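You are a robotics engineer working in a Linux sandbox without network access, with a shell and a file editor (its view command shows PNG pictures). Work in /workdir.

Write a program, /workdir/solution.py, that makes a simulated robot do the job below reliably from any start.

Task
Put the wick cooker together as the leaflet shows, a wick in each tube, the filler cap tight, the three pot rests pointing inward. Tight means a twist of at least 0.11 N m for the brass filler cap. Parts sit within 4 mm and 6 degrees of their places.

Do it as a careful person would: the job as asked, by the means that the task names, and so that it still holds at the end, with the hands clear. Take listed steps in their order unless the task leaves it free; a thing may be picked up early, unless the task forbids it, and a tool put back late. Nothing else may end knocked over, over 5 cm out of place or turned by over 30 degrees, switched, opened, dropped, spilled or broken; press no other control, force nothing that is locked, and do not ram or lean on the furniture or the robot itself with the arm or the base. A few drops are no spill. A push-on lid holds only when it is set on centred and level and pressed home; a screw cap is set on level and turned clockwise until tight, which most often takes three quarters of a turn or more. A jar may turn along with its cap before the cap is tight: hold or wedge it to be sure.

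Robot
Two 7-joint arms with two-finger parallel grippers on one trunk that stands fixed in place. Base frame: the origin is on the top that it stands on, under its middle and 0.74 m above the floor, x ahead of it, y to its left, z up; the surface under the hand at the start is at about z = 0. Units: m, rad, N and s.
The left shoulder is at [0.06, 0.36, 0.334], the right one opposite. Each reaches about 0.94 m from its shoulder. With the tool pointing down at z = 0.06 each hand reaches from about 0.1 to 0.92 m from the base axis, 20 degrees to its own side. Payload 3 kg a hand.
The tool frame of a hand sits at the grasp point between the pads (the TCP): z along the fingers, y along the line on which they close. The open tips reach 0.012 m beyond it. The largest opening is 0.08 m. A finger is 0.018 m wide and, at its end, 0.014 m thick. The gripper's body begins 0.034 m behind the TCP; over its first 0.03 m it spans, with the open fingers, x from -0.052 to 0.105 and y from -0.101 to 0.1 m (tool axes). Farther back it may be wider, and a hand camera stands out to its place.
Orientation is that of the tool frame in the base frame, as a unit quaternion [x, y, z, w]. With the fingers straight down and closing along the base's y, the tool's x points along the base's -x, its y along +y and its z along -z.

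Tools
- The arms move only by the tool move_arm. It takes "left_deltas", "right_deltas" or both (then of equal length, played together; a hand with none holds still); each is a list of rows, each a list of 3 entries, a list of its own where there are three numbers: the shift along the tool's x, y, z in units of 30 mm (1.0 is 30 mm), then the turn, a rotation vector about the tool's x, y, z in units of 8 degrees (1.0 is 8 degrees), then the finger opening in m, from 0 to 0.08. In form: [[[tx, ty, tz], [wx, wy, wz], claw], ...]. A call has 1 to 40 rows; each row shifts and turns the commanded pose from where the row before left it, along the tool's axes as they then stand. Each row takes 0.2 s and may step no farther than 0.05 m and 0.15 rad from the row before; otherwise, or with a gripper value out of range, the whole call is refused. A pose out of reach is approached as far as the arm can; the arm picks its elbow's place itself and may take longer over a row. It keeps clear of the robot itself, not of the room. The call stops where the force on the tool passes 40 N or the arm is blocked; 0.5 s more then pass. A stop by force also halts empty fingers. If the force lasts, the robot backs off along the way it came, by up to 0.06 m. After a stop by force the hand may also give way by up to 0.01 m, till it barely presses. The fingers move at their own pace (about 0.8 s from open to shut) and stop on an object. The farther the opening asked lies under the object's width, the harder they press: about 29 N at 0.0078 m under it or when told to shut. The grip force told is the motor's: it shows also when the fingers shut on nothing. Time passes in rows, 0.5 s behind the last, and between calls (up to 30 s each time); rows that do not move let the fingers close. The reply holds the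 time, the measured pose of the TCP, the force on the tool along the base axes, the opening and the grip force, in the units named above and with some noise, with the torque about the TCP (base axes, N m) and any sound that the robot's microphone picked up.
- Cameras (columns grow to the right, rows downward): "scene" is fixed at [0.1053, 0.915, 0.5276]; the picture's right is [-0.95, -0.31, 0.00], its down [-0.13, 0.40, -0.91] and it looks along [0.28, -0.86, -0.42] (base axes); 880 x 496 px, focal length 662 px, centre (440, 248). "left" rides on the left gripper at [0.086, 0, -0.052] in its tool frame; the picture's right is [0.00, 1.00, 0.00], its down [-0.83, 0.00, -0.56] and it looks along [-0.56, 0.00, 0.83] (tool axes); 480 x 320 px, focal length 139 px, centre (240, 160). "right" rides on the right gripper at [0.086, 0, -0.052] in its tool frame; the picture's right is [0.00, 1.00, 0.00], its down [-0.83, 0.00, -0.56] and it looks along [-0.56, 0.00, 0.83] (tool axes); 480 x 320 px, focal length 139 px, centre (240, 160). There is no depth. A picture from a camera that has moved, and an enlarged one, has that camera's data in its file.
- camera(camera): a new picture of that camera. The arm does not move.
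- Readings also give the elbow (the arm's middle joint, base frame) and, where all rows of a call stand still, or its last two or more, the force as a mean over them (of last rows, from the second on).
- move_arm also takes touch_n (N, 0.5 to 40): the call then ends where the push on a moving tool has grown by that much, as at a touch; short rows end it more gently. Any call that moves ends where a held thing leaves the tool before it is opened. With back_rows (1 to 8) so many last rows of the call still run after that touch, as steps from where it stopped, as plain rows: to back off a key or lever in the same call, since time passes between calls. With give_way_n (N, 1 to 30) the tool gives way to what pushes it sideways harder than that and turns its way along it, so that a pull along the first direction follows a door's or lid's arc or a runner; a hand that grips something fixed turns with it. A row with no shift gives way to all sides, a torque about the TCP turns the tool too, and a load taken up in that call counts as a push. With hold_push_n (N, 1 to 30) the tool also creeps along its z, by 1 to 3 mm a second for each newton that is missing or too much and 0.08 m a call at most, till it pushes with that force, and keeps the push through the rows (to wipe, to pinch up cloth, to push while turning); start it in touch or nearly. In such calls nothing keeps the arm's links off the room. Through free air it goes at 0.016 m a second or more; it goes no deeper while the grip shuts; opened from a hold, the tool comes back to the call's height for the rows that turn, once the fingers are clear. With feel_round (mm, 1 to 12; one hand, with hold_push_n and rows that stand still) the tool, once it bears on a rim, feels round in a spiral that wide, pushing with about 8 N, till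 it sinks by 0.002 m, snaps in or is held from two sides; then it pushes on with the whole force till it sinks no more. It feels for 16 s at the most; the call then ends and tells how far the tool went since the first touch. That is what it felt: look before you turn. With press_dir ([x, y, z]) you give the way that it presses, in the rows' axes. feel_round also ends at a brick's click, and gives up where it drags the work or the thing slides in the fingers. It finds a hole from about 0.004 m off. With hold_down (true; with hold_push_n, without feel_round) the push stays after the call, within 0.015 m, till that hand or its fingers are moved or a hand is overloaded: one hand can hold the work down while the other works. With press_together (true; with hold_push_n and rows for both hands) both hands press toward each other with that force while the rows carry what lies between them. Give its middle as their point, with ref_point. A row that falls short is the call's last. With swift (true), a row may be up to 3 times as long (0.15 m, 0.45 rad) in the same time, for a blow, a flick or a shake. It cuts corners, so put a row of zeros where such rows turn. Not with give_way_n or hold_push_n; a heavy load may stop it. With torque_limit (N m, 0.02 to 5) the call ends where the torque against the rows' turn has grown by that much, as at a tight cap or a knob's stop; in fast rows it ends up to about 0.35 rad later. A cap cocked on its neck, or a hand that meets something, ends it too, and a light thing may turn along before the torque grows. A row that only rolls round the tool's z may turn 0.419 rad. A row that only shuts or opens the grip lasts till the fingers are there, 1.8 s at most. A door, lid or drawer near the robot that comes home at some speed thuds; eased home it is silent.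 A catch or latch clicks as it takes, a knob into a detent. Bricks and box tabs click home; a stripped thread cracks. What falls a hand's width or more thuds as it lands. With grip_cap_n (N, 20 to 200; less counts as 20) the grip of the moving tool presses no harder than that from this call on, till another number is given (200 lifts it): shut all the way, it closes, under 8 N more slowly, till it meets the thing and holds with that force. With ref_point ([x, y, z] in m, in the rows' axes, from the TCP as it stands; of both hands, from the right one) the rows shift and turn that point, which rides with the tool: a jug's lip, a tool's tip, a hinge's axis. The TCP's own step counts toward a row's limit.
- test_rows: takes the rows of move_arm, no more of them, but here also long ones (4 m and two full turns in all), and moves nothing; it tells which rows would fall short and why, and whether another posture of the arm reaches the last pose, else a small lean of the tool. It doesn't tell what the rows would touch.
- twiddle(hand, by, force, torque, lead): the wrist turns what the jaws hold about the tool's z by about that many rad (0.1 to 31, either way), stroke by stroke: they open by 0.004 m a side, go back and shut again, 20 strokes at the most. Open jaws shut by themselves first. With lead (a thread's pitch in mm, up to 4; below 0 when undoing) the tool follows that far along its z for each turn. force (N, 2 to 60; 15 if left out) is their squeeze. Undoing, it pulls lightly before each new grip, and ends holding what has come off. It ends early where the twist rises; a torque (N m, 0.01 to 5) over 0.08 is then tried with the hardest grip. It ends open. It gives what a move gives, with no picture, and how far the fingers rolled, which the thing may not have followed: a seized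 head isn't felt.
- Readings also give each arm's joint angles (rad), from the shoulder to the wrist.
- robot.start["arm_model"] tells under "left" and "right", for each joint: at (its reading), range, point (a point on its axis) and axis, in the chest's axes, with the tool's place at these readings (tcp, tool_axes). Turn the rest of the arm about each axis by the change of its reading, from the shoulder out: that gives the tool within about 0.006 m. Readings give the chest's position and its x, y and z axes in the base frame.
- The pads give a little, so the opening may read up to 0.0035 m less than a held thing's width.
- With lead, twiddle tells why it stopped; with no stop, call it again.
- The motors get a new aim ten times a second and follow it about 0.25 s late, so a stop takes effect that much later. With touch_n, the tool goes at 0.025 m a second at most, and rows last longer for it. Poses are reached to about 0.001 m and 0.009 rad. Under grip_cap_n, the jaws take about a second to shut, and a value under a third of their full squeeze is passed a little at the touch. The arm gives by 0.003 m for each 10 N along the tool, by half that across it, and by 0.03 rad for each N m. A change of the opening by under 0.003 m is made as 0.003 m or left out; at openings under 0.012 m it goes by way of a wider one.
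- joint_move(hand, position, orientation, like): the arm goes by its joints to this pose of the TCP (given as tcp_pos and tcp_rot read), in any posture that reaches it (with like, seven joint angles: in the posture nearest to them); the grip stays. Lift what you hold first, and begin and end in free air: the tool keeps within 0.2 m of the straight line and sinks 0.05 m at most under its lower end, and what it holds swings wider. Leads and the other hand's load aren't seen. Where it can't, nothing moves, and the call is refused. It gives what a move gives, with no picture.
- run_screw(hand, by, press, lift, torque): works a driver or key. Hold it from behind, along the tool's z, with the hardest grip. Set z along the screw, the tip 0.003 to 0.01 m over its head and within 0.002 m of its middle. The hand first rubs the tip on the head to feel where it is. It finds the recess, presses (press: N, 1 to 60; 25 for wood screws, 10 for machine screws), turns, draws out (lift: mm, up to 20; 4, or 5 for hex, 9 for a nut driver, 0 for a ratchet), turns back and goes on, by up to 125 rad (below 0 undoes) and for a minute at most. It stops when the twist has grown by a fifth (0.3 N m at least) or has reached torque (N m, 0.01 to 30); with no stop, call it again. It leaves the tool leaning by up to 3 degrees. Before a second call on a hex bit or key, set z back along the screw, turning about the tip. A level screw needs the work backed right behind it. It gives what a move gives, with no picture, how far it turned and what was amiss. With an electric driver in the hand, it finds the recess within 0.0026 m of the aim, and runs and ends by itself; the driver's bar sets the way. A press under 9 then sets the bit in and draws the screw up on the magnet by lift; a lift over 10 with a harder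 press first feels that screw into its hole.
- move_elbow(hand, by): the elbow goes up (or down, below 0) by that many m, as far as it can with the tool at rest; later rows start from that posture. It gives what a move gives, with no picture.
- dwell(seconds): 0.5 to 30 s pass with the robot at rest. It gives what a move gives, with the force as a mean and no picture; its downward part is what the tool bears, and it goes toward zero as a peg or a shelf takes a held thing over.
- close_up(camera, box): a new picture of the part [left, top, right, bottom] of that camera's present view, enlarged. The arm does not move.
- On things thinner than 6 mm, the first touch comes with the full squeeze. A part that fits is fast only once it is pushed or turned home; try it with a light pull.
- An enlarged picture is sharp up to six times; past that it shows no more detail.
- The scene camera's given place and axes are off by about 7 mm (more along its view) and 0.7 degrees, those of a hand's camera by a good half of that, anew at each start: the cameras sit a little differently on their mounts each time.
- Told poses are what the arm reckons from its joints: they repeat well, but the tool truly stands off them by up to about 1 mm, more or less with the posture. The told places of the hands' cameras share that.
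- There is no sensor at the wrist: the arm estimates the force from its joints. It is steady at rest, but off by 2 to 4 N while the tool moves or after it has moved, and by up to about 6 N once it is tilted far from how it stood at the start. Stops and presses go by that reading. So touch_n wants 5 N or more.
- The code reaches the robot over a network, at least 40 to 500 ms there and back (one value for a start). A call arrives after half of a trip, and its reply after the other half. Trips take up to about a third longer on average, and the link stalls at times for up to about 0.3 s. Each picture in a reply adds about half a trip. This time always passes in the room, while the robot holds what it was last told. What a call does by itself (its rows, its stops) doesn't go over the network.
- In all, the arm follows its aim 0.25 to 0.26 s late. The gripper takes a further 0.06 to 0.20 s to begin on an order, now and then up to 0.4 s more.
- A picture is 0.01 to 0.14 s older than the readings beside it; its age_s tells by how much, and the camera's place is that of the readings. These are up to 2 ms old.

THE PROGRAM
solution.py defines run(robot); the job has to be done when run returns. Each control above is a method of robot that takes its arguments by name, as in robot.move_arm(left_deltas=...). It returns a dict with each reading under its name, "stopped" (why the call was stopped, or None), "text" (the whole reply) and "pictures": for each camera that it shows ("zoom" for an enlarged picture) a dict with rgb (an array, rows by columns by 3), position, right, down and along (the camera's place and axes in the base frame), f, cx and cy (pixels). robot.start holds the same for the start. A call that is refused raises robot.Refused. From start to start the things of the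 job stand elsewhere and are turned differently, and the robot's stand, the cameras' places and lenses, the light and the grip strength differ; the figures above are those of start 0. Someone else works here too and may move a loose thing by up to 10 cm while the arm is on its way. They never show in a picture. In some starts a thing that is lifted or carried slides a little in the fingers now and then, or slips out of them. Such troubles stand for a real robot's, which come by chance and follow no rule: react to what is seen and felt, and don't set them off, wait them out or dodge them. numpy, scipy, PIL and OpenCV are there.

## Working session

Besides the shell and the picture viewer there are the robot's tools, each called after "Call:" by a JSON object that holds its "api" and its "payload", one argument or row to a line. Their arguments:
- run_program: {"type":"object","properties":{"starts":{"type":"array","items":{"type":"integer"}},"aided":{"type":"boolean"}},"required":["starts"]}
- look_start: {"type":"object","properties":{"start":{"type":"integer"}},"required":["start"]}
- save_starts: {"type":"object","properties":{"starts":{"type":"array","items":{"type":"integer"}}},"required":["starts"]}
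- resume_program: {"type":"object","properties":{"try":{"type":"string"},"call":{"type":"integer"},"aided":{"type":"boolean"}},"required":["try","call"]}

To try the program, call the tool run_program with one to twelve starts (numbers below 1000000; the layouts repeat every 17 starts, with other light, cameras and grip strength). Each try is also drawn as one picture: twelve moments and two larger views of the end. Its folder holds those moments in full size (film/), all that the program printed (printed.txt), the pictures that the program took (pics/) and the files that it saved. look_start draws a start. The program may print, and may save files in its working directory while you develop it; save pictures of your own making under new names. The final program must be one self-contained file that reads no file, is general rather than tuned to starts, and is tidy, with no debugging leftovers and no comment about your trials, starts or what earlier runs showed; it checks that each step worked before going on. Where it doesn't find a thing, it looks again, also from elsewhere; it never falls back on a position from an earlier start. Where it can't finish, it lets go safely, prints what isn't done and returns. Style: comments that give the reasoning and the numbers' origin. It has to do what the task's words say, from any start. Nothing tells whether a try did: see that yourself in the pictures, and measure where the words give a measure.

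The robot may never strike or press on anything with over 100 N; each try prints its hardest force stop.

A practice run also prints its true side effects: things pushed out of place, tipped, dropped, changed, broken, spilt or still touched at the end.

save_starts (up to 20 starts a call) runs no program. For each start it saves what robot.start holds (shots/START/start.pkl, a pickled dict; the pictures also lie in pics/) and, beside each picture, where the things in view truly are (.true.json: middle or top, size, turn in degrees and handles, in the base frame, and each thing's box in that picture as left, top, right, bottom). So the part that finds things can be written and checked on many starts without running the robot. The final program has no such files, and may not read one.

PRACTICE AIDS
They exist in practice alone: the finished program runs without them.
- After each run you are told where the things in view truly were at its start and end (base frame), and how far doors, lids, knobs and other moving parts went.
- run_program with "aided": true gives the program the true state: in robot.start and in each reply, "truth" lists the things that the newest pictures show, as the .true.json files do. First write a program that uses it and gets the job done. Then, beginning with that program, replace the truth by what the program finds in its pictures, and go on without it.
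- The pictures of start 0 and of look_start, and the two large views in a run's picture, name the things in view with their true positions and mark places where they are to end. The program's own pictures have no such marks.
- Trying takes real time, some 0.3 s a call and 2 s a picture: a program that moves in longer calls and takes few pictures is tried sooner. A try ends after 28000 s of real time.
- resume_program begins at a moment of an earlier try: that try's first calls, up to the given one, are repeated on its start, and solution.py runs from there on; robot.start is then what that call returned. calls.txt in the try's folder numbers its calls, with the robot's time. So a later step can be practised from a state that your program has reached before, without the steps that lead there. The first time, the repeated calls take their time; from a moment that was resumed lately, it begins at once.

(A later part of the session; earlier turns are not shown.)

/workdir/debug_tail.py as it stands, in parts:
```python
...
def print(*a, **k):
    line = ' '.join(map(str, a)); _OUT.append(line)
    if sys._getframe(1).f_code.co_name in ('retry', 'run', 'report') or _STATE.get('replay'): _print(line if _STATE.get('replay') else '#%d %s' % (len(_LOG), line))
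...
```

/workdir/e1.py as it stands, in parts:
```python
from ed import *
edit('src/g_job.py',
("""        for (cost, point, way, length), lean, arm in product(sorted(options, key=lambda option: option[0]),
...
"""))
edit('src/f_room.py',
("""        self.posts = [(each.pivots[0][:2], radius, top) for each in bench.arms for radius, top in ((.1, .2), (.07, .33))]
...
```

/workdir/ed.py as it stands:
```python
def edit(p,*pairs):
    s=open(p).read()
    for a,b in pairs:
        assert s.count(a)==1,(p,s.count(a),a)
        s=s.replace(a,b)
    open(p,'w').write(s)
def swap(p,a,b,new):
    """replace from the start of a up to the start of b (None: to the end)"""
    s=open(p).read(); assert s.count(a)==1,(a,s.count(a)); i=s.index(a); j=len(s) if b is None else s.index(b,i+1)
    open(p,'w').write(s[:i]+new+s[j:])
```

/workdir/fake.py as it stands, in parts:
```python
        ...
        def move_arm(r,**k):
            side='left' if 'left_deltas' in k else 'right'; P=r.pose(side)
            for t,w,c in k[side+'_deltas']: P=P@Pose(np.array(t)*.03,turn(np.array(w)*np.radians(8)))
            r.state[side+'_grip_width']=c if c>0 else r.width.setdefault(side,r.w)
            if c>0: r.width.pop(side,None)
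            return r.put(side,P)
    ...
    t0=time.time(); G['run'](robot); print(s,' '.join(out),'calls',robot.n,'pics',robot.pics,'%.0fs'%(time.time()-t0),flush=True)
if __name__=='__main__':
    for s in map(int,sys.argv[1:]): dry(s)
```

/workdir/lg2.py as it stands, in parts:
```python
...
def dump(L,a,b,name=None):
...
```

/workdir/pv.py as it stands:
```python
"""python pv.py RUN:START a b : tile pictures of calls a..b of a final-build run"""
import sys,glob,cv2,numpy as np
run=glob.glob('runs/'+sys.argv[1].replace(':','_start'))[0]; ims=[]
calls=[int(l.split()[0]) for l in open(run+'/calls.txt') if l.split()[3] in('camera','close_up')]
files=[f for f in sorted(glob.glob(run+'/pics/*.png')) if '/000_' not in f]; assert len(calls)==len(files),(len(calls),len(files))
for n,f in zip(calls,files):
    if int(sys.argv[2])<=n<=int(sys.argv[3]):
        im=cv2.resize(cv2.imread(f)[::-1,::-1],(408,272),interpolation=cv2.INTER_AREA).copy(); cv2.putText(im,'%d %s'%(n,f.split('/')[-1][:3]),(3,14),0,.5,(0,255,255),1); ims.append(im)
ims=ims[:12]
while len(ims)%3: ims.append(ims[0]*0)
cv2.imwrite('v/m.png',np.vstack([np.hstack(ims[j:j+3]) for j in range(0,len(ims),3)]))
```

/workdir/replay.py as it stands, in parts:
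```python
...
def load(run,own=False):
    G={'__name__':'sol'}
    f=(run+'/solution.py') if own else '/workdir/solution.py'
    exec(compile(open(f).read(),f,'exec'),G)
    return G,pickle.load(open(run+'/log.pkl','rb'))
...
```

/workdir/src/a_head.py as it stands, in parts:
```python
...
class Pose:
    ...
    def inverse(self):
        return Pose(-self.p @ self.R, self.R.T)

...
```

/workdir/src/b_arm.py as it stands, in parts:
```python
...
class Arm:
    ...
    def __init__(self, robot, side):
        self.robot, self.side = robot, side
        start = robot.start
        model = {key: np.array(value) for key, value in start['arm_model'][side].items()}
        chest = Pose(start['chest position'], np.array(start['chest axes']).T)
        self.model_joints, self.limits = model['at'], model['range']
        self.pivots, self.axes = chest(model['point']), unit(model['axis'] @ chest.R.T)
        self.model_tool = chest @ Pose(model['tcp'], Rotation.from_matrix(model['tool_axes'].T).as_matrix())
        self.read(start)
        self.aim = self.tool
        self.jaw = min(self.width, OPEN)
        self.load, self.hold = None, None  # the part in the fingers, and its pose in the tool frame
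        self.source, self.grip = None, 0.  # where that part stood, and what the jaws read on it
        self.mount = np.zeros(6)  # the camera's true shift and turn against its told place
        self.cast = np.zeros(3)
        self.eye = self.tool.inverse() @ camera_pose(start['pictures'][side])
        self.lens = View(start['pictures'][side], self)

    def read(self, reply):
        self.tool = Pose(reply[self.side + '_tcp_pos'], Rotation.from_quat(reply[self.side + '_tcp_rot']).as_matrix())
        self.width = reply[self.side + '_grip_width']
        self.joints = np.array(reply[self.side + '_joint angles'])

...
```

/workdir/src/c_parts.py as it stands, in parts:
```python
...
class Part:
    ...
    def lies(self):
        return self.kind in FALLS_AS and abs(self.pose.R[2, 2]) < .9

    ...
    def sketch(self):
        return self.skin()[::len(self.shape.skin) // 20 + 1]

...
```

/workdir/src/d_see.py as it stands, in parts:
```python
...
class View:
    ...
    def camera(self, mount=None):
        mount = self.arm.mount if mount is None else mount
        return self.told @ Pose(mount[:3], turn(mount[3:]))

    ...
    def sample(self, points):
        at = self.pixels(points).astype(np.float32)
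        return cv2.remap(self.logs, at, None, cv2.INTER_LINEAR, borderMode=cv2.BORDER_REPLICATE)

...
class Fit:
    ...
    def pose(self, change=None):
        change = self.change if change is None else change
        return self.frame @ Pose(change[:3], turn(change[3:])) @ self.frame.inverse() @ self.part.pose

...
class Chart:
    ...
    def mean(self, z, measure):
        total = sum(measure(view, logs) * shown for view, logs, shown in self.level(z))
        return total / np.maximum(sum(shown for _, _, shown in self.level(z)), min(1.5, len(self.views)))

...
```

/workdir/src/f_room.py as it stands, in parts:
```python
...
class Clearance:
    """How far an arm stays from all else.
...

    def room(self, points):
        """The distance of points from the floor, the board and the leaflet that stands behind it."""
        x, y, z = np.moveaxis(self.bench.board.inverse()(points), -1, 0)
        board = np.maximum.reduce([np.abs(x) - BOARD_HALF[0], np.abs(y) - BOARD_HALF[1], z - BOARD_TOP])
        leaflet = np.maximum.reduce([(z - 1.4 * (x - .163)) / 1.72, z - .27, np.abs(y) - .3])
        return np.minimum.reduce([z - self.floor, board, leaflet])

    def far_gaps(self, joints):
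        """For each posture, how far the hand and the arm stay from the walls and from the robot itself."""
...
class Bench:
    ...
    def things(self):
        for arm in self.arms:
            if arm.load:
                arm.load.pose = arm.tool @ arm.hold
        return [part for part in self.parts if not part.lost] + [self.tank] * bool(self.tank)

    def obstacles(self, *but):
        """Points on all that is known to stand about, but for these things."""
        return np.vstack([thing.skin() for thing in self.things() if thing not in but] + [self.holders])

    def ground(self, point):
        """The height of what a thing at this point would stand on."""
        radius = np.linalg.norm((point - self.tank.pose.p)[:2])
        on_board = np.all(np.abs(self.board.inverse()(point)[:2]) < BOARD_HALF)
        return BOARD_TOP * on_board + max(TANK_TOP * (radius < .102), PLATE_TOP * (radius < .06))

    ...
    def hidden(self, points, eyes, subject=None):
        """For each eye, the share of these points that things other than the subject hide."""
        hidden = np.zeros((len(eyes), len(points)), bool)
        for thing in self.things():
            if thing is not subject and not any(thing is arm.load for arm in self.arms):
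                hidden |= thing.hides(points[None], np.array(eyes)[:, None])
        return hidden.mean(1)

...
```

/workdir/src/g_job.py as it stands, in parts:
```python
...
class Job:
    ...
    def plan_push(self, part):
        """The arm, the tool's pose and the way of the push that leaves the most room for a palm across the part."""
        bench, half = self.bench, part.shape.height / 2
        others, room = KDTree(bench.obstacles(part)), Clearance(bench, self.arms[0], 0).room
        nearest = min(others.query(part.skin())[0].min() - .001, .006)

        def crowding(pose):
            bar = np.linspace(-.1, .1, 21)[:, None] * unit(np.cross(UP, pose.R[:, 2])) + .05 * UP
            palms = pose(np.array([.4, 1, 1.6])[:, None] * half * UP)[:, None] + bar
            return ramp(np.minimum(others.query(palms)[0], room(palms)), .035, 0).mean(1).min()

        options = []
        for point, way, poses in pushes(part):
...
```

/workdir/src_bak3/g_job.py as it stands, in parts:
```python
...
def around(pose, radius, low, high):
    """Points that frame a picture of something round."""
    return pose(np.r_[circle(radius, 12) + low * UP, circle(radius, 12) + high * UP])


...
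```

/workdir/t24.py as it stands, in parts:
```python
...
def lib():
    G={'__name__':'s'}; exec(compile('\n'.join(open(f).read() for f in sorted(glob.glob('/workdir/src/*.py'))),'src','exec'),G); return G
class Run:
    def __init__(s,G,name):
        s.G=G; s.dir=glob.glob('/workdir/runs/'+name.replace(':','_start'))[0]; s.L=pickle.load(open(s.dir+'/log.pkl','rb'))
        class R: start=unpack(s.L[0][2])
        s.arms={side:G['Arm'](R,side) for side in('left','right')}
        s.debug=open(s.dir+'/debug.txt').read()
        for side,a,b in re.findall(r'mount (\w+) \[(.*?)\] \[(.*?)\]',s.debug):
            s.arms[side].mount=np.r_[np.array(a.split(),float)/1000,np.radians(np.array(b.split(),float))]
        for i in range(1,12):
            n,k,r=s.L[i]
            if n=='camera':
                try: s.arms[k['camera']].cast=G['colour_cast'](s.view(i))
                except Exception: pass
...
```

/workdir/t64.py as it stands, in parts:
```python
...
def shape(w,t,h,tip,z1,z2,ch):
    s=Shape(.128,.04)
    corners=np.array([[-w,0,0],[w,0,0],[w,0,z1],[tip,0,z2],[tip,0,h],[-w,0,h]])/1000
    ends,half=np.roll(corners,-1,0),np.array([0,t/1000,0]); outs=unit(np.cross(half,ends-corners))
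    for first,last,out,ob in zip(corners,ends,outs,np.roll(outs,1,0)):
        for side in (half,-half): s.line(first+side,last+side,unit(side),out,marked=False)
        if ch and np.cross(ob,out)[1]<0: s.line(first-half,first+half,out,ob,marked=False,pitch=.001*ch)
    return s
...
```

Call:
{"api": "resume_program", "payload": {
  "try": "042_start37",
  "call": 244,
  "aided": true
}}

```text
start 37: the program ran to its end; ended at 475 s after 6 calls; force stops 0; side effects: none; picture: runs/043_start37/film.png
truly, at the start (base frame, m): green fuel tank middle [0.362, 0.018, 0.062], turned -90.0 degrees; cotton wick middle [0.252, -0.152, 0.041], turned -90.0 degrees; cotton wick middle [0.252, -0.2, 0.041], turned -90.0 degrees; cotton wick middle [0.252, -0.248, 0.041], turned -90.0 degrees; cotton wick middle [0.302, -0.152, 0.041], turned -90.0 degrees; cotton wick middle [0.302, -0.2, 0.041], turned -90.0 degrees; cotton wick middle [0.302, -0.248, 0.041], turned -90.0 degrees; narrow burner sleeve middle [0.204, 0.378, 0.047], turned 148.0 degrees; wide burner sleeve middle [0.144, 0.202, 0.043], turned -3.0 degrees; wind shield middle [0.38, 0.293, 0.054], turned -79.0 degrees; flame spreader middle [0.291, -0.339, 0.021], turned 121.0 degrees; iron pot rest middle [0.438, -0.147, 0.072], turned 0.0 degrees; iron pot rest middle [0.438, -0.197, 0.072], turned 0.0 degrees; iron pot rest middle [0.438, -0.247, 0.072], turned 0.0 degrees; brass filler cap middle [0.459, -0.325, 0.016], turned 38.0 degrees; leaflet middle [0.635, -0.013, 0.133], turned -90.0 degrees
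truly, at the end (base frame, m): green fuel tank middle [0.362, 0.018, 0.062], turned -90.0 degrees; cotton wick middle [0.362, -0.02, 0.106], turned -150.0 degrees; cotton wick middle [0.394, 0.036, 0.106], turned 75.0 degrees; cotton wick middle [0.252, -0.248, 0.041], turned -90.0 degrees; cotton wick middle [0.329, -0.002, 0.106], turned -120.0 degrees; cotton wick middle [0.395, -0.001, 0.106], turned 121.0 degrees; cotton wick middle [0.355, -0.125, 0.041], turned -115.0 degrees; narrow burner sleeve middle [0.204, 0.379, 0.047], turned 148.0 degrees; wide burner sleeve middle [0.144, 0.202, 0.043], turned -3.0 degrees; wind shield middle [0.38, 0.293, 0.054], turned -79.0 degrees; flame spreader middle [0.291, -0.339, 0.021], turned 121.0 degrees; iron pot rest middle [0.438, -0.147, 0.071], turned 0.0 degrees; iron pot rest middle [0.438, -0.197, 0.071], turned 0.0 degrees; iron pot rest middle [0.438, -0.247, 0.071], turned 0.0 degrees; brass filler cap middle [0.275, 0.018, 0.074], turned 98.0 degrees; blue work board middle [0.362, 0.018, 0.018], turned -90.0 degrees
2.86 times; it has an f, cx and cy of its own
[('wick', [0.362, -0.02, 0.106], 0), ('wick', [0.394, 0.036, 0.106], 0), ('wick', [0.252, -0.248, 0.041], 0), ('wick', [0.329, -0.002, 0.106], 0), ('wick', [0.395, -0.001, 0.106], 0), ('wick', [0.355, -0.125, 0.041], 0)]
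time_s: 474.5
left_tcp_pos: [0.3235, 0.2166, 0.8039]
left_tcp_rot: [0.248, 0.969, -0.001, 0.0]
left_contact_force: [1.4, -1.0, -0.9]
left_mean force: [1.37, -1.04, -0.88]
left_ft_torque: [0.03, 0.05, 0.01]
left_grip_width: 0.0
left_gripper_force: 33.5
left_joint angles: [0.648, -0.136, -0.112, 0.801, -0.023, 2.475, 0.019]
left_elbow: [0.0962, 0.3439, 0.6579]
right_tcp_pos: [0.3549, -0.1261, 0.0669]
right_tcp_rot: [0.501, 0.866, 0.001, 0.0]
right_contact_force: [1.3, -0.5, -1.0]
right_mean force: [1.26, -0.49, -0.97]
right_ft_torque: [0.08, -0.09, 0.17]
right_grip_width: 0.0238
right_gripper_force: 0.0
right_joint angles: [0.625, 0.155, 0.038, 2.786, -0.028, 0.199, 1.738]
right_elbow: [0.164, -0.281, 0.634]
left joints allow a turn about the tool's z of: [3.665, -2.094]
chest position: [-0.0, 0.0, 0.334]
chest axes: [[1.0, 0.0, 0.0], [0.0, 1.0, 0.0], [0.0, 0.0, 1.0]]
[('wick', [0.362, -0.02, 0.106], 0), ('wick', [0.394, 0.036, 0.106], 0), ('wick', [0.252, -0.248, 0.041], 0), ('wick', [0.329, -0.002, 0.106], 0), ('wick', [0.395, -0.001, 0.106], 0), ('wick', [0.355, -0.125, 0.041], 0)]
[('wick', [0.362, -0.02, 0.106], 0), ('wick', [0.394, 0.036, 0.106], 0), ('wick', [0.329, -0.002, 0.106], 0), ('wick', [0.395, -0.001, 0.106], 0), ('wick', [0.355, -0.125, 0.041], 0)]
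[('wick', [0.362, -0.02, 0.106], 0), ('wick', [0.394, 0.036, 0.106], 0), ('wick', [0.329, -0.002, 0.106], 0), ('wick', [0.395, -0.001, 0.106], 0), ('wick', [0.355, -0.125, 0.041], 0)]
[('wick', [0.362, -0.02, 0.106], 0), ('wick', [0.394, 0.036, 0.106], 0), ('wick', [0.329, -0.002, 0.106], 0), ('wick', [0.395, -0.001, 0.106], 0), ('wick', [0.355, -0.125, 0.041], 0)]
```

```bash
cd /workdir && cat > solution.py <<'EOF'
import numpy as np
def run(robot):
    def show(r):
        print([ (t['centre'], t.get('tilt')) for t in r.get('truth') or [] if 'wick' in t['name'] and t['centre'][2]<.1])
    r=robot.move_arm(right_deltas=[[[0,0,0],[0,0,0],0.0]]); print([l for l in r['text'].split('\n') if not l.startswith(('left','chest'))])
    for i in range(3): show(robot.camera(camera='right'))
    show(robot.camera(camera='scene'))
EOF
```

```text
(no output)
```

Call:
{"api": "resume_program", "payload": {
  "try": "042_start37",
  "call": 244,
  "aided": true
}}

```text
start 37: the program ran to its end; ended at 475 s after 5 calls; force stops 0; side effects: ws wick5 is still touched; picture: runs/044_start37/film.png
truly, at the start (base frame, m): green fuel tank middle [0.362, 0.018, 0.062], turned -90.0 degrees; cotton wick middle [0.252, -0.152, 0.041], turned -90.0 degrees; cotton wick middle [0.252, -0.2, 0.041], turned -90.0 degrees; cotton wick middle [0.252, -0.248, 0.041], turned -90.0 degrees; cotton wick middle [0.302, -0.152, 0.041], turned -90.0 degrees; cotton wick middle [0.302, -0.2, 0.041], turned -90.0 degrees; cotton wick middle [0.302, -0.248, 0.041], turned -90.0 degrees; narrow burner sleeve middle [0.204, 0.378, 0.047], turned 148.0 degrees; wide burner sleeve middle [0.144, 0.202, 0.043], turned -3.0 degrees; wind shield middle [0.38, 0.293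, 0.054], turned -79.0 degrees; flame spreader middle [0.291, -0.339, 0.021], turned 121.0 degrees; iron pot rest middle [0.438, -0.147, 0.072], turned 0.0 degrees; iron pot rest middle [0.438, -0.197, 0.072], turned 0.0 degrees; iron pot rest middle [0.438, -0.247, 0.072], turned 0.0 degrees; brass filler cap middle [0.459, -0.325, 0.016], turned 38.0 degrees; leaflet middle [0.635, -0.013, 0.133], turned -90.0 degrees
truly, at the end (base frame, m): green fuel tank middle [0.362, 0.018, 0.062], turned -90.0 degrees; cotton wick middle [0.362, -0.02, 0.106], turned -150.0 degrees; cotton wick middle [0.394, 0.036, 0.106], turned 75.0 degrees; cotton wick middle [0.252, -0.248, 0.041], turned -90.0 degrees; cotton wick middle [0.329, -0.002, 0.106], turned -120.0 degrees; cotton wick middle [0.395, -0.001, 0.106], turned 121.0 degrees; cotton wick middle [0.355, -0.126, 0.041], turned -115.0 degrees; narrow burner sleeve middle [0.204, 0.379, 0.047], turned 148.0 degrees; wide burner sleeve middle [0.144, 0.202, 0.043], turned -3.0 degrees; wind shield middle [0.38, 0.293, 0.054], turned -79.0 degrees; flame spreader middle [0.291, -0.339, 0.021], turned 121.0 degrees; iron pot rest middle [0.438, -0.147, 0.071], turned 0.0 degrees; iron pot rest middle [0.438, -0.197, 0.071], turned 0.0 degrees; iron pot rest middle [0.438, -0.247, 0.071], turned 0.0 degrees; brass filler cap middle [0.275, 0.018, 0.074], turned 98.0 degrees; blue work board middle [0.362, 0.018, 0.018], turned -90.0 degrees
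['time_s: 474.7', 'right_tcp_pos: [0.3548, -0.1261, 0.0672]', 'right_tcp_rot: [0.5, 0.866, 0.001, 0.001]', 'right_contact_force: [1.6, -1.4, -0.6]', 'right_mean force: [1.28, -0.94, -0.4]', 'right_ft_torque: [0.12, 0.13, 0.17]', 'right_grip_width: 0.0087', 'right_gripper_force: 42.8', 'right_joint angles: [0.625, 0.155, 0.038, 2.786, -0.028, 0.201, 1.738]', 'right_elbow: [0.164, -0.2809, 0.6341]', "right joints allow a turn about the tool's z of: [1.222, -6.109]"]
[([0.252, -0.248, 0.041], 0), ([0.355, -0.126, 0.041], 0)]
[([0.252, -0.248, 0.041], 0), ([0.355, -0.126, 0.041], 0)]
[([0.252, -0.248, 0.041], 0), ([0.355, -0.126, 0.041], 0)]
[([0.252, -0.248, 0.041], 0), ([0.355, -0.126, 0.041], 0)]
```

```bash
cd /workdir && cat > solution.py <<'EOF'
import numpy as np
def run(robot):
    rng=np.random.default_rng(0); out=[]
    def mv(d,j,**k): return robot.move_arm(right_deltas=[[list(map(float,np.array(d)/.03)),[0,0,0],j]],**k)
    at=np.zeros(3)
    for i in range(40):
        w=mv([0,0,0],0.)['right_grip_width']; out.append(w)
        if w<.007: break
        mv([0,0,0],.024)
        to=np.r_[0,rng.uniform(-.002,.002),0]; mv(to-at,.024); at=to
    print(out)
    print([ (t['centre'], t.get('tilt')) for t in robot.camera(camera='scene').get('truth') or [] if 'wick' in t['name'] and t['centre'][2]<.1])
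EOF
```

```text
(no output)
```

Call:
{"api": "resume_program", "payload": {
  "try": "042_start37",
  "call": 244,
  "aided": true
}}

```text
start 37: the program ran to its end; ended at 496 s after 23 calls; force stops 0; side effects: none; picture: runs/045_start37/film.png
truly, at the start (base frame, m): green fuel tank middle [0.362, 0.018, 0.062], turned -90.0 degrees; cotton wick middle [0.252, -0.152, 0.041], turned -90.0 degrees; cotton wick middle [0.252, -0.2, 0.041], turned -90.0 degrees; cotton wick middle [0.252, -0.248, 0.041], turned -90.0 degrees; cotton wick middle [0.302, -0.152, 0.041], turned -90.0 degrees; cotton wick middle [0.302, -0.2, 0.041], turned -90.0 degrees; cotton wick middle [0.302, -0.248, 0.041], turned -90.0 degrees; narrow burner sleeve middle [0.204, 0.378, 0.047], turned 148.0 degrees; wide burner sleeve middle [0.144, 0.202, 0.043], turned -3.0 degrees; wind shield middle [0.38, 0.293, 0.054], turned -79.0 degrees; flame spreader middle [0.291, -0.339, 0.021], turned 121.0 degrees; iron pot rest middle [0.438, -0.147, 0.072], turned 0.0 degrees; iron pot rest middle [0.438, -0.197, 0.072], turned 0.0 degrees; iron pot rest middle [0.438, -0.247, 0.072], turned 0.0 degrees; brass filler cap middle [0.459, -0.325, 0.016], turned 38.0 degrees; leaflet middle [0.635, -0.013, 0.133], turned -90.0 degrees
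truly, at the end (base frame, m): green fuel tank middle [0.362, 0.018, 0.062], turned -90.0 degrees; cotton wick middle [0.362, -0.02, 0.106], turned -150.0 degrees; cotton wick middle [0.394, 0.036, 0.106], turned 75.0 degrees; cotton wick middle [0.252, -0.248, 0.041], turned -90.0 degrees; cotton wick middle [0.329, -0.002, 0.106], turned -120.0 degrees; cotton wick middle [0.395, -0.001, 0.106], turned 121.0 degrees; cotton wick middle [0.329, -0.101, 0.013], turned -135.0 degrees; narrow burner sleeve middle [0.204, 0.379, 0.047], turned 148.0 degrees; wide burner sleeve middle [0.144, 0.202, 0.043], turned -3.0 degrees; wind shield middle [0.38, 0.293, 0.054], turned -79.0 degrees; flame spreader middle [0.291, -0.339, 0.021], turned 121.0 degrees; iron pot rest middle [0.438, -0.147, 0.071], turned 0.0 degrees; iron pot rest middle [0.438, -0.197, 0.071], turned 0.0 degrees; iron pot rest middle [0.438, -0.247, 0.071], turned 0.0 degrees; brass filler cap middle [0.275, 0.018, 0.074], turned 98.0 degrees; blue work board middle [0.362, 0.018, 0.018], turned -90.0 degrees
[0.0087, 0.0087, 0.0087, 0.0081, 0.0081, 0.0087, 0.0076, 0.0]
[([0.252, -0.248, 0.041], 0), ([0.329, -0.101, 0.013], 90)]
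```

```bash
cd /workdir; python pv.py 042:37 280 325
```

```text
(no output)
```

View /workdir/v/m.png

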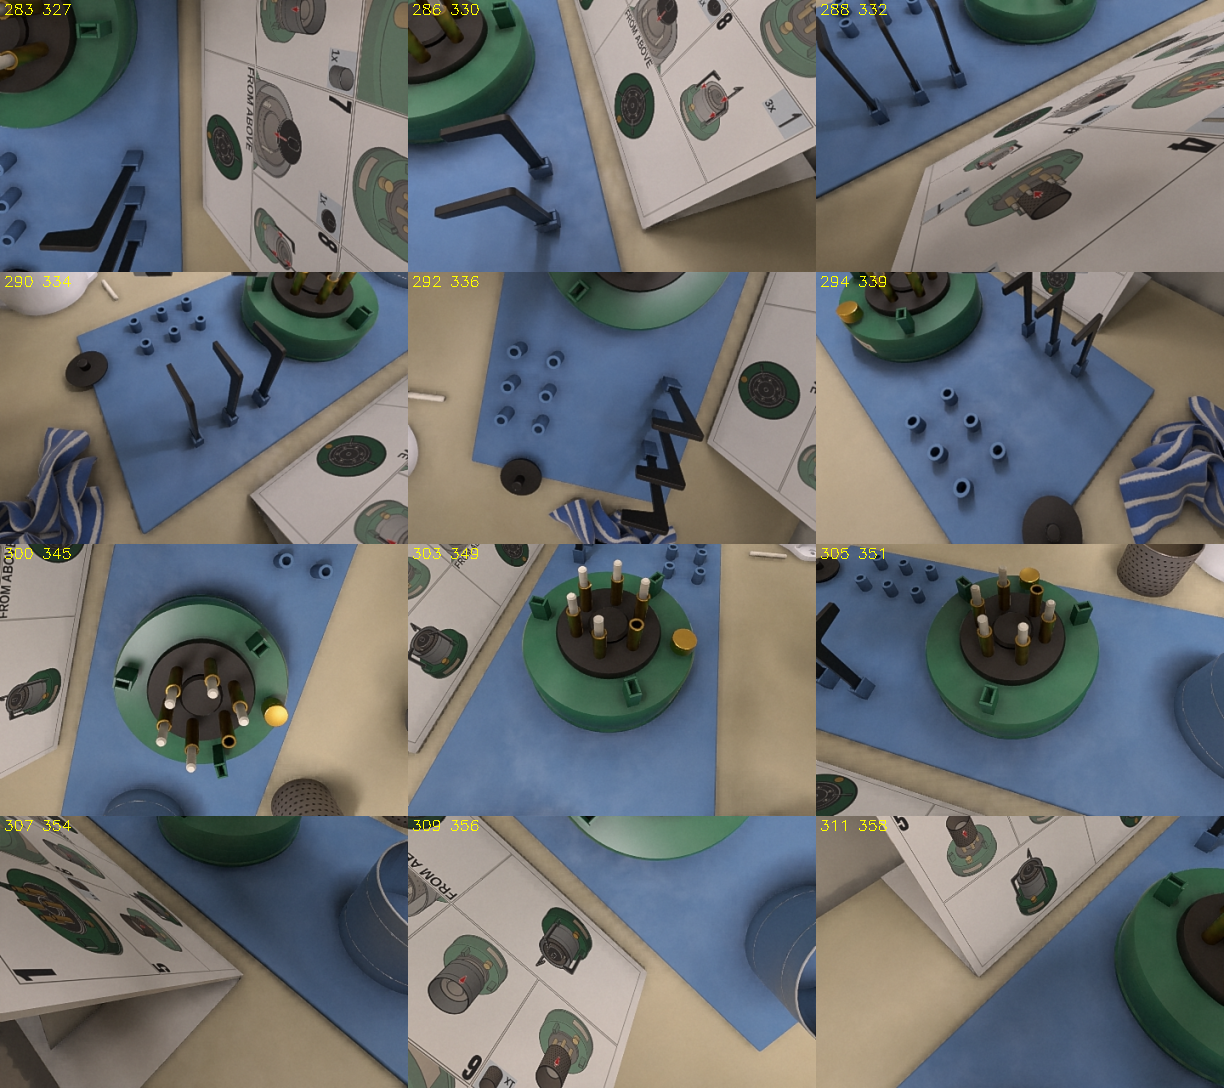

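```bash
cd /workdir && cat t24.py | head -50; cat > fv.py <<'EOF'
"""views of a final-build run, rebuilt from its pictures"""
import glob,json,cv2,numpy as np,types
def lib():
    G={}; exec('\n\n'.join(open(f).read() for f in sorted(glob.glob('/workdir/src/*.py'))),G); return G
class FRun:
    def __init__(s,G,name):
        s.G=G; run=glob.glob('/workdir/runs/'+name.replace(':','_start'))[0]
        calls=[int(l.split()[0]) for l in open(run+'/calls.txt') if l.split()[3] in('camera','close_up')]
        s.files=dict(zip(calls,[f for f in sorted(glob.glob(run+'/pics/*.png')) if '/000_' not in f]))
        Pose=G['Pose']; R=G['Rotation'].from_matrix(np.array([[0,1,0],[-.829,0,-.559],[-.559,0,.829]]).T).as_matrix()
        s.arms={k:types.SimpleNamespace(eye=Pose([.086,0,-.052],R),mount=np.zeros(6),cast=np.zeros(3),width=.03,tool=None) for k in 'rl'}
    def view(s,n,k):
        p=json.load(open(s.files[n][:-3]+'json')); p['rgb']=cv2.imread(s.files[n])[...,::-1]; a=s.arms[k]
        a.tool=s.G['camera_pose'](p)@a.eye.inverse(); return s.G['View'](p,a)
EOF
cat > t70.py <<'EOF'
from fv import *
np.set_printoptions(suppress=True,precision=3,linewidth=200)
G=lib(); r=FRun(G,'042:37'); print(list(r.files)[:24]); ks=list(r.files)
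for k,first,cal in (('r',ks[0],ks[3:8]),('l',ks[1],ks[9:14])):
    a=r.arms[k]; a.cast=G['colour_cast'](r.view(first,k)); a.mount,tank=G['solve_mount']([r.view(n,k) for n in cal],np.array([.362,.018,.008])); print(k,a.mount,tank.p)
import pickle; pickle.dump({k:(a.mount,a.cast) for k,a in r.arms.items()},open('v/m37.pkl','wb'))
for n in ks:
    if n>=280: v=r.view(n,'r'); c=v.camera(); d=c.R@np.r_[(np.array([240,160])-v.centre)/v.f,1]; print(n,(c.p-d*(c.p[2]-.03)/d[2])[:2].round(2),end='; ')
EOF
python t70.py
```

```text
"""offline access to recorded views with the current library: helpers"""
import sys,pickle,glob,re,cv2,numpy as np
from replay import unpack
np.set_printoptions(suppress=True,precision=2,linewidth=200)
def lib():
    G={'__name__':'s'}; exec(compile('\n'.join(open(f).read() for f in sorted(glob.glob('/workdir/src/*.py'))),'src','exec'),G); return G
class Run:
    def __init__(s,G,name):
        s.G=G; s.dir=glob.glob('/workdir/runs/'+name.replace(':','_start'))[0]; s.L=pickle.load(open(s.dir+'/log.pkl','rb'))
        class R: start=unpack(s.L[0][2])
        s.arms={side:G['Arm'](R,side) for side in('left','right')}
        s.debug=open(s.dir+'/debug.txt').read()
        for side,a,b in re.findall(r'mount (\w+) \[(.*?)\] \[(.*?)\]',s.debug):
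            s.arms[side].mount=np.r_[np.array(a.split(),float)/1000,np.radians(np.array(b.split(),float))]
        for i in range(1,12):
            n,k,r=s.L[i]
            if n=='camera':
                try: s.arms[k['camera']].cast=G['colour_cast'](s.view(i))
                except Exception: pass
    def view(s,i):
        n,k,r=s.L[i]; arm=s.arms[k['camera']]; j=i
        while isinstance(s.L[j][2],str) or 'left_tcp_pos' not in s.L[j][2]: j-=1
        arm.read(s.L[j][2]); v=s.G['View'](list(unpack(r)['pictures'].values())[0],arm); v.truth=r.get('truth'); v.n=i; return v
    def true(s,i,name):
        return [t for t in s.L[i][2].get('truth') or [] if name in t['name']]
def draw(G,fit,v,scale=1.4,box=None):
    im=np.clip(np.exp(v.logs)-6,0,255).astype(np.uint8); o=np.zeros(2)
    if box is not None: im=im[box[1]:box[3],box[0]:box[2]]; o=np.array(box[:2])
    k=480*scale/im.shape[1]; im=cv2.resize(im,(int(480*scale),int(320*scale)),interpolation=cv2.INTER_CUBIC).copy(); pose=fit.pose()
    _,P,A=fit.outline(v,pose)
    if len(P):
        across,off,con,pix=v.edge_offsets(pose(P),A@pose.R.T,.0007)
        for (u,w),f,c in zip((v.pixels(pose(P))-o+.5)*k-.5,off,con):
            cv2.circle(im,(int(u*16),int(w*16)),14,(255,0,255) if c>.06 and abs(f)<max(.0005,pix) else (255,0,0),-1,cv2.LINE_AA,4)
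    im=im[::-1,::-1].copy(); cv2.putText(im,'%d %s %.2f'%(v.n,fit.part.kind,fit.support),(3,14),0,.5,(255,255,0),1); return im
def show(ims,cols=2):
    while len(ims)%cols: ims.append(ims[0]*0)
    cv2.imwrite('/workdir/v/m.png',np.vstack([np.hstack(ims[j:j+cols]) for j in range(0,len(ims),cols)])[...,::-1])
[4, 7, 11, 13, 15, 17, 19, 21, 26, 28, 30, 32, 34, 36, 38, 40, 42, 46, 49, 51, 56, 58, 61, 67]
r [-0.001  0.004  0.006  0.005  0.    -0.001] [0.363 0.018 0.008]
l [ 0.006 -0.003 -0.006  0.002 -0.002 -0.003] [0.364 0.018 0.008]
283 [ 0.54 -0.11]; 286 [ 0.53 -0.14]; 288 [ 0.57 -0.12]; 290 [ 0.43 -0.22]; 292 [ 0.39 -0.19]; 294 [ 0.35 -0.23]; 300 [0.36 0.01]; 303 [0.34 0.05]; 305 [0.39 0.04]; 307 [0.55 0.15]; 309 [0.53 0.13]; 311 [0.52 0.14]; 313 [0.35 0.21]; 315 [0.34 0.25]; 317 [0.4  0.23]; 319 [0.56 0.07]; 321 [0.54 0.05]; 323 [0.53 0.07]; 325 [0.34 0.06]; 328 [0.35 0.01]; 330 [0.4  0.03]; 334 [ 0.55 -0.13]; 337 [ 0.54 -0.16]; 339 [ 0.57 -0.14]; 341 [ 0.43 -0.21]; 343 [ 0.39 -0.19]; 345 [ 0.36 -0.23]; 347 [ 0.34 -0.26]; 349 [ 0.33 -0.21]; 351 [ 0.33 -0.22]; 353 [ 0.55 -0.11]; 355 [ 0.54 -0.14]; 357 [ 0.57 -0.12]; 359 [ 0.44 -0.21]; 361 [ 0.39 -0.19]; 363 [ 0.35 -0.23]; 369 [0.35 0.01]; 372 [0.34 0.05]; 374 [0.39 0.04]; 376 [0.55 0.12]; 378 [0.53 0.1 ]; 380 [0.52 0.11]; 382 [0.34 0.05]; 385 [0.35 0.01]; 387 [0.4  0.03]; 391 [ 0.55 -0.13]; 394 [ 0.54 -0.15]; 396 [ 0.57 -0.14]; 398 [ 0.44 -0.21]; 400 [ 0.39 -0.2 ]; 402 [ 0.35 -0.23]; 404 [ 0.34 -0.26]; 406 [ 0.33 -0.21]; 408 [ 0.33 -0.22]; 410 [ 0.55 -0.11]; 412 [ 0.54 -0.14]; 414 [ 0.57 -0.12]; 416 [ 0.44 -0.21]; 418 [ 0.39 -0.19]; 420 [ 0.35 -0.23]; 426 [0.35 0.01]; 429 [0.34 0.06]; 431 [0.39 0.04]; 433 [0.55 0.15]; 435 [0.53 0.13]; 437 [0.52 0.14]; 439 [0.35 0.21]; 441 [0.34 0.26]; 443 [0.4  0.23]; 445 [0.56 0.07]; 447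 [0.53 0.05]; 449 [0.53 0.06]; 451 [0.34 0.06]; 454 [0.35 0.01]; 456 [0.4  0.03]; 460 [ 0.55 -0.13]; 463 [ 0.54 -0.15]; 466 [ 0.55 -0.13]; 
```

```bash
cd /workdir && cat > e2.py <<'EOF'
from ed import *
edit('src/f_room.py',
('''    def room(self, points):
        """The distance of points from the floor, the board and the leaflet that stands behind it."""
        x, y, z = np.moveaxis(self.bench.board.inverse()(points), -1, 0)
        board = np.maximum.reduce([np.abs(x) - BOARD_HALF[0], np.abs(y) - BOARD_HALF[1], z - BOARD_TOP])
        leaflet = np.maximum.reduce([(z - 1.4 * (x - .163)) / 1.72, z - .27, np.abs(y) - .3])
        return np.minimum.reduce([z - self.floor, board, leaflet])
''','''    def room(self, points):
        return np.minimum(points[..., 2] - self.floor, self.bench.room(points))
'''),
('''    def ground(self, point):
''','''    def room(self, points):
        """The distance of points from the board and from the leaflet, which stands behind it like a tent."""
        x, y, z = np.moveaxis(self.board.inverse()(points), -1, 0)
        board = np.maximum.reduce([np.abs(x) - BOARD_HALF[0], np.abs(y) - BOARD_HALF[1], z - BOARD_TOP])
        return np.minimum(board, np.maximum.reduce([(z - 1.4 * (x - .163)) / 1.72, z - .27, np.abs(y) - .3]))

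    def ground(self, point):
'''))
edit('src/g_job.py',
("""        others, room = KDTree(bench.obstacles(part)), Clearance(bench, self.arms[0], 0).room
""","""        others = KDTree(np.vstack([bench.obstacles(part)] + [around(Pose(arm.pivots[0] * [1, 1, 0]), .1, .03, .06)
                                                             for arm in self.arms]))
"""),
("room(palms))","bench.room(palms))"))
EOF
python e2.py; cat > t71.py <<'EOF'
from fv import *
import pickle,sys
np.set_printoptions(suppress=True,precision=3,linewidth=200)
G=lib(); r=FRun(G,'042:37'); Pose,Part=G['Pose'],G['Part']
for k,(m,c) in pickle.load(open('v/m37.pkl','rb')).items(): r.arms[k].mount,r.arms[k].cast=m,c
board=Pose([.362,.018,0]); ground=lambda p:.008*np.all(np.abs(board.inverse()(p)[:2])<G['BOARD_HALF'])
for ns,k,mid in (((283,286,288),'r',(.54,-.12)),((290,292,303),'r',(.2,-.25)),((307,309,311),'l',(.54,.14))):
    vs=[r.view(n,k) for n in ns]; ch=G['Chart'](vs,mid,.2)
    print(ns)
    for g in G['lying_guesses']('wick',ch,6):
        f=G['locate'](g,vs,[],ground); print('  ',f.pose()([0,0,.033]),f.pose().R[:,2],'%.2f'%f.support)
v=r.view(292,'r')
for name,p in (('wick',[.14,-.26,.0045]),('bench',[.16,-.22,0]),('board',[.35,-.15,.008])):
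    print(name,np.array(G['tint'](v,v.sample(np.array([[p]])))).ravel())
EOF
python t71.py
```

```text
(283, 286, 288)
   [ 0.729 -0.164  0.044] [ 0.433 -0.602 -0.67 ] 0.52
   [ 0.688 -0.001  0.056] [ 0.007 -0.999  0.032] 0.47
   [0.571 0.072 0.004] [1.    0.001 0.   ] 0.26
   [ 0.727 -0.112  0.004] [-0.015 -1.     0.   ] 0.35
   [0.689 0.037 0.039] [-0.029 -0.717  0.696] 0.45
   [ 0.586 -0.058  0.076] [-0.021 -0.998  0.065] 0.65
(290, 292, 303)
   [ 0.127 -0.357  0.004] [-0.027 -1.    -0.   ] 0.45
   [ 0.134 -0.335  0.005] [ 0.229 -0.973 -0.   ] 0.39
   [ 0.152 -0.316  0.042] [ 0.131 -0.989 -0.065] 0.25
   [ 0.131 -0.26   0.005] [0.987 0.162 0.   ] 0.78
   [ 0.172 -0.295  0.069] [ 0.143 -0.99  -0.014] 0.27
   [ 0.055 -0.297  0.005] [0.57  0.822 0.   ] 0.44
(307, 309, 311)
   [ 0.598 -0.009  0.085] [ 0.16  -0.984 -0.081] 0.56
   [0.736 0.178 0.032] [ 0.155  0.858 -0.489] 0.33
   [ 0.569 -0.053  0.037] [0.794 0.019 0.607] 0.34
   [ 0.633 -0.02   0.08 ] [ 0.432 -0.892  0.13 ] 0.48
   [0.608 0.202 0.058] [ 0.999  0.007 -0.044] 0.28
   [ 0.67  -0.035  0.032] [0.208 0.646 0.735] 0.22
wick [-0.015 -0.017  0.633]
bench [ 0.012 -0.123  0.415]
board [-0.324  0.332  0.12 ]
```

```bash
cd /workdir && sed -n 1,45p fake.py | cut -c1-220; ls shots | tr '\n' ' '; ls runs/*/log.pkl | wc -l; grep -n "scan" runs/040_start31/debug.txt | head -30 | cut -c1-120
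```

```text
"""kinematic dry run of the planner with truth in place of pictures"""
import sys,json,glob,pickle,time,numpy as np,data
NAME={'cap':'filler cap','spreader':'spreader','wick':'cotton wick','rest':'pot rest','narrow':'narrow','wide':'wide','shield':'shield','tank':'tank'}
def world(s):
    T={}
    for f in glob.glob(f'/workdir/shots/{s}/pics/*.true.json'):
        d=json.load(open(f))
        for t in (d if isinstance(d,list) else d.get('things',d)): T[(t['name'],tuple(t.get('centre',[])))]=t
    T=list(T.values())
    if s in data.STARTS: T+=[t for t in data.load(s)[1] if not any(t['name']==u['name'] for u in T)]
    return T
def dry(s,verbose=False,tweak=None):
    G={'__name__':'sol'}; src='\n'.join(open(f).read() for f in sorted(glob.glob('/workdir/src/*.py'))); exec(compile(src,'src','exec'),G)
    Pose,turn,UP,Part,Rot=G['Pose'],G['turn'],G['UP'],G['Part'],G['Rotation']
    T=world(s); start=pickle.load(open(f'/workdir/shots/{s}/start.pkl','rb'))
    lf=[t for t in T if t['name']=='leaflet'][0]; Rb=turn(UP*np.radians(lf['yaw']+90))
    ws=[t for t in T if 'cotton wick' in t['name']]; Rb=turn(UP*np.radians(ws[0]['yaw']+90)); board=Pose(np.mean([t['centre'] for t in ws],0)*[1,1,0]-Rb@[-.085,-.218,0],Rb)
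    parts=[]
    for k,n in NAME.items():
        for t in T:
            if n in t['name']:
                h=G['SHAPES'][k].height; c=np.array(t['centre'])
                R=turn(UP*np.radians(t['yaw']+{'rest':180,'tank':-90}.get(k,0)))
                if t['tilt']>2:
                    l=board.inverse()(c); d=np.abs(l[:2])-[.15,.36]; i=d.argmax(); out=board.R[:,i]*np.sign(l[i])
                    R=turn(np.cross(UP,out)*np.radians(t['tilt']))
                parts.append(Part(k,Pose(c-R@([.017,0,.064] if k=='rest' else [0,0,h/2]),R)))
    if tweak: tweak(G,board,parts)
    tank=[p for p in parts if p.kind=='tank'][0]; parts.remove(tank)
    class Robot:
        class Refused(Exception): pass
        def __init__(r): r.start=start; r.state=dict(start); r.n=0; r.pics=0; r.width={}
        def put(r,side,P,j=None):
            a=[a for a in r.job.arms if a.side==side][0]
            if j is None:
                j,room=a.postures([P]); j=j[0]
                if room[0]<-.05: print('   ROW OUT OF REACH',side,P.p,room)
            r.state[side+'_tcp_pos']=P.p; r.state[side+'_tcp_rot']=Rot.from_matrix(P.R).as_quat(); r.state[side+'_joint angles']=j
            r.n+=1; return dict(r.state,stopped=None,text='')
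        def pose(r,side): return Pose(r.state[side+'_tcp_pos'],Rot.from_quat(r.state[side+'_tcp_rot']).as_matrix())
        def move_arm(r,**k):
            side='left' if 'left_deltas' in k else 'right'; P=r.pose(side)
            for t,w,c in k[side+'_deltas']: P=P@Pose(np.array(t)*.03,turn(np.array(w)*np.radians(8)))
            r.state[side+'_grip_width']=c if c>0 else r.width.setdefault(side,r.w)
            if c>0: r.width.pop(side,None)
0 1 10 11 12 13 14 15 16 2 3 4 5 6 7 8 9 56
5:  scan [ 0.3303 -0.222  -0.    ]
28:  scan [ 0.3311  0.268  -0.    ]
```

```bash
cd /workdir && cat > t72.py <<'EOF'
"""false finds in the recorded survey charts, were a part of each kind missing"""
import sys,re,numpy as np,fake,t24
class Done(BaseException): pass
for name in sys.argv[1:]:
    s=int(name.split(':')[1])%17; W={}
    def tweak(G,board,parts): W.update(G=G,board=board,parts=parts); raise Done
    try: fake.dry(s,tweak=tweak)
    except Done: pass
    G=W['G']; r=t24.Run(G,name); b=G['Bench'](list(r.arms.values())); b.board=W['board']
    b.tank=[p for p in W['parts'] if p.kind=='tank'][0]; b.parts=[p for p in W['parts'] if p.kind!='tank']
    pics=[i for i,l in enumerate(r.L) if i and not isinstance(l[2],str) and l[2].get('pictures')]
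    for m,n in re.findall(r'  scan \[(.*?)\]\n    fit #(\d+)',r.debug.split('== ')[0]):
        mid=np.array(m.split(),float); views=[r.view(i) for i in [i for i in pics if i<=int(n)][-3:]]; chart=G['Chart'](views,mid,.3); eyes=[v.camera().p for v in views]
        for kind in G['HANDLING']:
            rough=[g for g in G['guesses'](kind,chart,12) if not any(np.linalg.norm((g.pose.p-t.pose.p)[:2])<(.1 if t is b.tank else .02) for t in b.things())]
            if kind in G['FALLS_AS']: rough+=[g for g in G['lying_guesses'](kind,chart,6) if b.hidden(g.sketch(),eyes).mean()<.5]
            for g in rough:
                f=G['locate'](g,views,b.things(),b.ground); p=f.pose()(g.shape.height/2*G['UP'])
                if f.support>.45: print(name,kind,'lie' if g.lies() else 'std','%.2f'%f.support,b.board.inverse()(p).round(3),'LEAF' if b.room(p)<0 else '',flush=True)
EOF
export OMP_NUM_THREADS=1 OPENBLAS_NUM_THREADS=1; (timeout 560 python t72.py 040:31 040:32 040:33 040:34 040:35 > v/o1.txt 2>&1 & timeout 560 python t72.py 036:25 036:26 036:27 036:28 036:29 036:30 > v/o2.txt 2>&1; wait); cat v/o1.txt v/o2.txt | wc -l; cut -d' ' -f1 v/o1.txt v/o2.txt | uniq | tr '\n' ' '; cat v/o1.txt v/o2.txt | grep -c LEAF; cat v/o1.txt v/o2.txt | grep -v LEAF | awk '$4>.5' | sort -k2,3 -k4,4nr | head -60
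```

```text
114
040:31 040:32 040:33 040:34 036:25 036:26 036:27 13
040:31 narrow lie 0.71 [-0.06 -0.02  0.06] 
040:31 narrow lie 0.65 [-0.02 -0.01  0.07] 
040:33 narrow lie 0.57 [ 0.18 -0.1   0.06] 
040:33 narrow lie 0.56 [0.19 0.1  0.07] 
036:26 narrow lie 0.53 [-0.03 -0.03  0.07] 
040:31 rest lie 0.68 [ 0.14 -0.44  0.05] 
036:25 rest lie 0.66 [ 0.12 -0.45  0.01] 
036:25 rest lie 0.65 [ 0.16 -0.46  0.04] 
036:27 rest lie 0.65 [ 0.17 -0.49  0.02] 
040:33 rest lie 0.65 [ 0.16 -0.46  0.03] 
036:25 rest lie 0.63 [ 0.16 -0.49  0.01] 
040:34 rest lie 0.60 [ 0.16 -0.46  0.04] 
036:26 rest lie 0.58 [ 0.17 -0.47  0.03] 
036:26 rest lie 0.57 [ 0.15 -0.45  0.05] 
036:27 rest lie 0.57 [ 0.16 -0.46  0.03] 
040:31 rest lie 0.57 [-0.04 -0.01  0.07] 
040:33 rest lie 0.56 [ 0.1  -0.42  0.03] 
040:31 rest lie 0.54 [ 0.16 -0.46  0.03] 
036:27 rest lie 0.53 [ 0.01 -0.01  0.06] 
040:33 rest lie 0.53 [ 0.13 -0.42  0.02] 
036:27 rest lie 0.52 [ 0.03 -0.02  0.07] 
036:27 rest lie 0.52 [-0.01 -0.    0.07] 
040:32 rest lie 0.52 [ 0.15 -0.19  0.01] 
040:33 rest std 0.54 [ 0.06 -0.17  0.07] 
040:34 rest std 0.53 [ 0.06 -0.16  0.07] 
036:26 rest std 0.52 [ 0.05 -0.16  0.07] 
036:25 rest std 0.51 [ 0.06 -0.17  0.07] 
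040:31 wick lie 0.80 [ 0.17 -0.49  0.01] 
036:26 wick lie 0.77 [ 0.04 -0.4   0.03] 
036:25 wick lie 0.75 [ 0.17 -0.49  0.01] 
036:27 wick lie 0.75 [ 0.04 -0.4   0.03] 
036:25 wick lie 0.74 [ 0.08 -0.46  0.03] 
036:25 wick lie 0.73 [ 0.04 -0.4   0.03] 
040:33 wick lie 0.73 [ 0.16 -0.47  0.  ] 
040:34 wick lie 0.73 [ 0.04 -0.4   0.03] 
040:32 wick lie 0.71 [ 0.14 -0.41  0.04] 
040:33 wick lie 0.71 [ 0.04 -0.4   0.03] 
040:33 wick lie 0.71 [ 0.06 -0.44  0.04] 
036:27 wick lie 0.70 [ 0.16 -0.47  0.  ] 
036:25 wick lie 0.69 [ 0.04 -0.4   0.03] 
036:25 wick lie 0.68 [ 0.08 -0.42  0.03] 
036:27 wick lie 0.68 [ 0.17 -0.48  0.01] 
040:32 wick lie 0.68 [ 0.03 -0.39  0.04] 
040:34 wick lie 0.68 [ 0.06 -0.41  0.06] 
036:25 wick lie 0.67 [ 0.16 -0.5   0.  ] 
040:31 wick lie 0.67 [ 0.04 -0.4   0.03] 
040:31 wick lie 0.67 [0.16 0.12 0.04] 
036:25 wick lie 0.65 [ 0.13 -0.43  0.03] 
040:32 wick lie 0.65 [ 0.15 -0.1   0.04] 
036:25 wick lie 0.64 [ 0.07 -0.46  0.  ] 
040:31 wick lie 0.64 [ 0.05 -0.41  0.06] 
040:32 wick lie 0.64 [0.15 0.14 0.06] 
040:34 wick lie 0.64 [ 0.15 -0.41  0.02] 
036:27 wick lie 0.63 [ 0.06 -0.44  0.04] 
040:33 wick lie 0.63 [ 0.05 -0.46  0.  ] 
036:25 wick lie 0.61 [ 0.17 -0.47  0.  ] 
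036:25 wick lie 0.61 [-0.25 -0.33  0.01] 
036:27 wick lie 0.61 [ 0.01 -0.43  0.  ] 
036:27 wick lie 0.61 [ 0.07 -0.46  0.  ] 
040:32 wick lie 0.61 [0.15 0.16 0.08] 
```

```bash
cd /workdir; cat > t73.py <<'EOF'
"""collect lying fits, true and false, from all recorded scans"""
import sys,re,pickle,numpy as np,fake,t24
class Done(BaseException): pass
def setup(name):
    s=int(name.split(':')[1])%17; W={}
    def tweak(G,board,parts): W.update(G=G,board=board,parts=parts); raise Done
    try: fake.dry(s,tweak=tweak)
    except Done: pass
    G=W['G']; r=t24.Run(G,name); b=G['Bench'](list(r.arms.values())); b.board=W['board']
    b.tank=[p for p in W['parts'] if p.kind=='tank'][0]; b.parts=[p for p in W['parts'] if p.kind!='tank']
    return G,r,b
def now(G,b,views,first):
    T={(t['name'],tuple(t['centre'])):t for v in views for t in v.truth or []}.values(); lying=[]
    if not T: b.parts=first; return []
    b.parts=[]
    for k,n in fake.NAME.items():
        for t in T:
            if n in t['name'] and k!='tank':
                if t['tilt']>30: lying.append((k,np.array(t['centre']))); continue
                R=G['turn'](G['UP']*np.radians(t['yaw']+180)); b.parts.append(G['Part'](k,G['Pose'](t['centre']-R@([.017,0,.064] if k=='rest' else [0,0,G['SHAPES'][k].height/2]),R)))
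    return lying
if __name__=='__main__':
  out=[]
  for name in sys.argv[2:]:
    G,r,b=setup(name); first=b.parts
    pics=[i for i,l in enumerate(r.L) if i and not isinstance(l[2],str) and l[2].get('pictures')]; cut=r.debug.index('== '); k=0
    for mo in re.finditer(r'  scan \[(.*?)\]\n    fit #(\d+)',r.debug):
        m,n=mo.groups(); idx=[i for i in pics if i<=int(n)][-3:]; views=[r.view(i) for i in idx]; lying=now(G,b,views,first)
        if (mo.start()>cut)!=bool(lying) or (not lying and name[:3]!='040'): continue
        k+=1
        if k>4: break
        chart=G['Chart'](views,np.array(m.split(),float),.23 if lying else .3); eyes=[v.camera().p for v in views]
        for kind in {k for k,_ in lying} or G['FALLS_AS']:
            for g in G['lying_guesses'](kind,chart,6):
                if b.hidden(g.sketch(),eyes).mean()>=.5: continue
                f=G['locate'](g,views,b.things(),b.ground); P=f.pose(); p=P([.017*(kind=='rest'),0,g.shape.height/2])
                if f.support>.5 and b.room(p)>0:
                    ok=any(k==kind and np.linalg.norm(c-p)<.02 for k,c in lying); out.append((name,idx,kind,P.p,P.R,f.support,ok)); print(name,n,kind,'%.2f'%f.support,ok,flush=True)
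    pickle.dump(out,open(sys.argv[1],'wb'))
EOF
for f in runs/*/debug.txt; do n=$(awk '/^== /{f=1} f&&/^  scan/{c++} END{print c+0}' $f); [ $n -gt 0 ] && echo -n "$(echo $f | cut -d/ -f2 | sed 's/_start/:/')($n) "; done; echo
export OMP_NUM_THREADS=1 OPENBLAS_NUM_THREADS=1; (timeout 570 python t73.py v/c1.pkl 040:31 040:32 040:33 040:35 > v/o1.txt 2>&1 & timeout 570 python t73.py v/c2.pkl 041:1 041:4 $(ls -d runs/039* runs/038* runs/037* | cut -d/ -f2 | sed 's/_start/:/') 036:28 > v/o2.txt 2>&1; wait); cat v/o1.txt v/o2.txt | grep -c False;  grep True v/o2.txt | tr '\n' ';'; tail -3 v/o2.txt
```

```text
020:1(6) 020:2(15) 020:4(4) 027:0(3) 027:1(1) 031:1(11) 031:2(36) 032:3(5) 032:5(49) 033:4(87) 033:7(1) 034:1(52) 035:2(6) 036:25(2) 036:28(13) 036:29(9) 037:0(19) 038:0(19) 039:0(11) 040:32(2) 040:34(5) 040:35(1) 041:1(12) 041:4(21) 
37
             ~~~~~~~~~~~~~~~~~~^^^^^^^^^^^^^^
  File "src", line 771, in lying_guesses
KeyError: 'cap'
```

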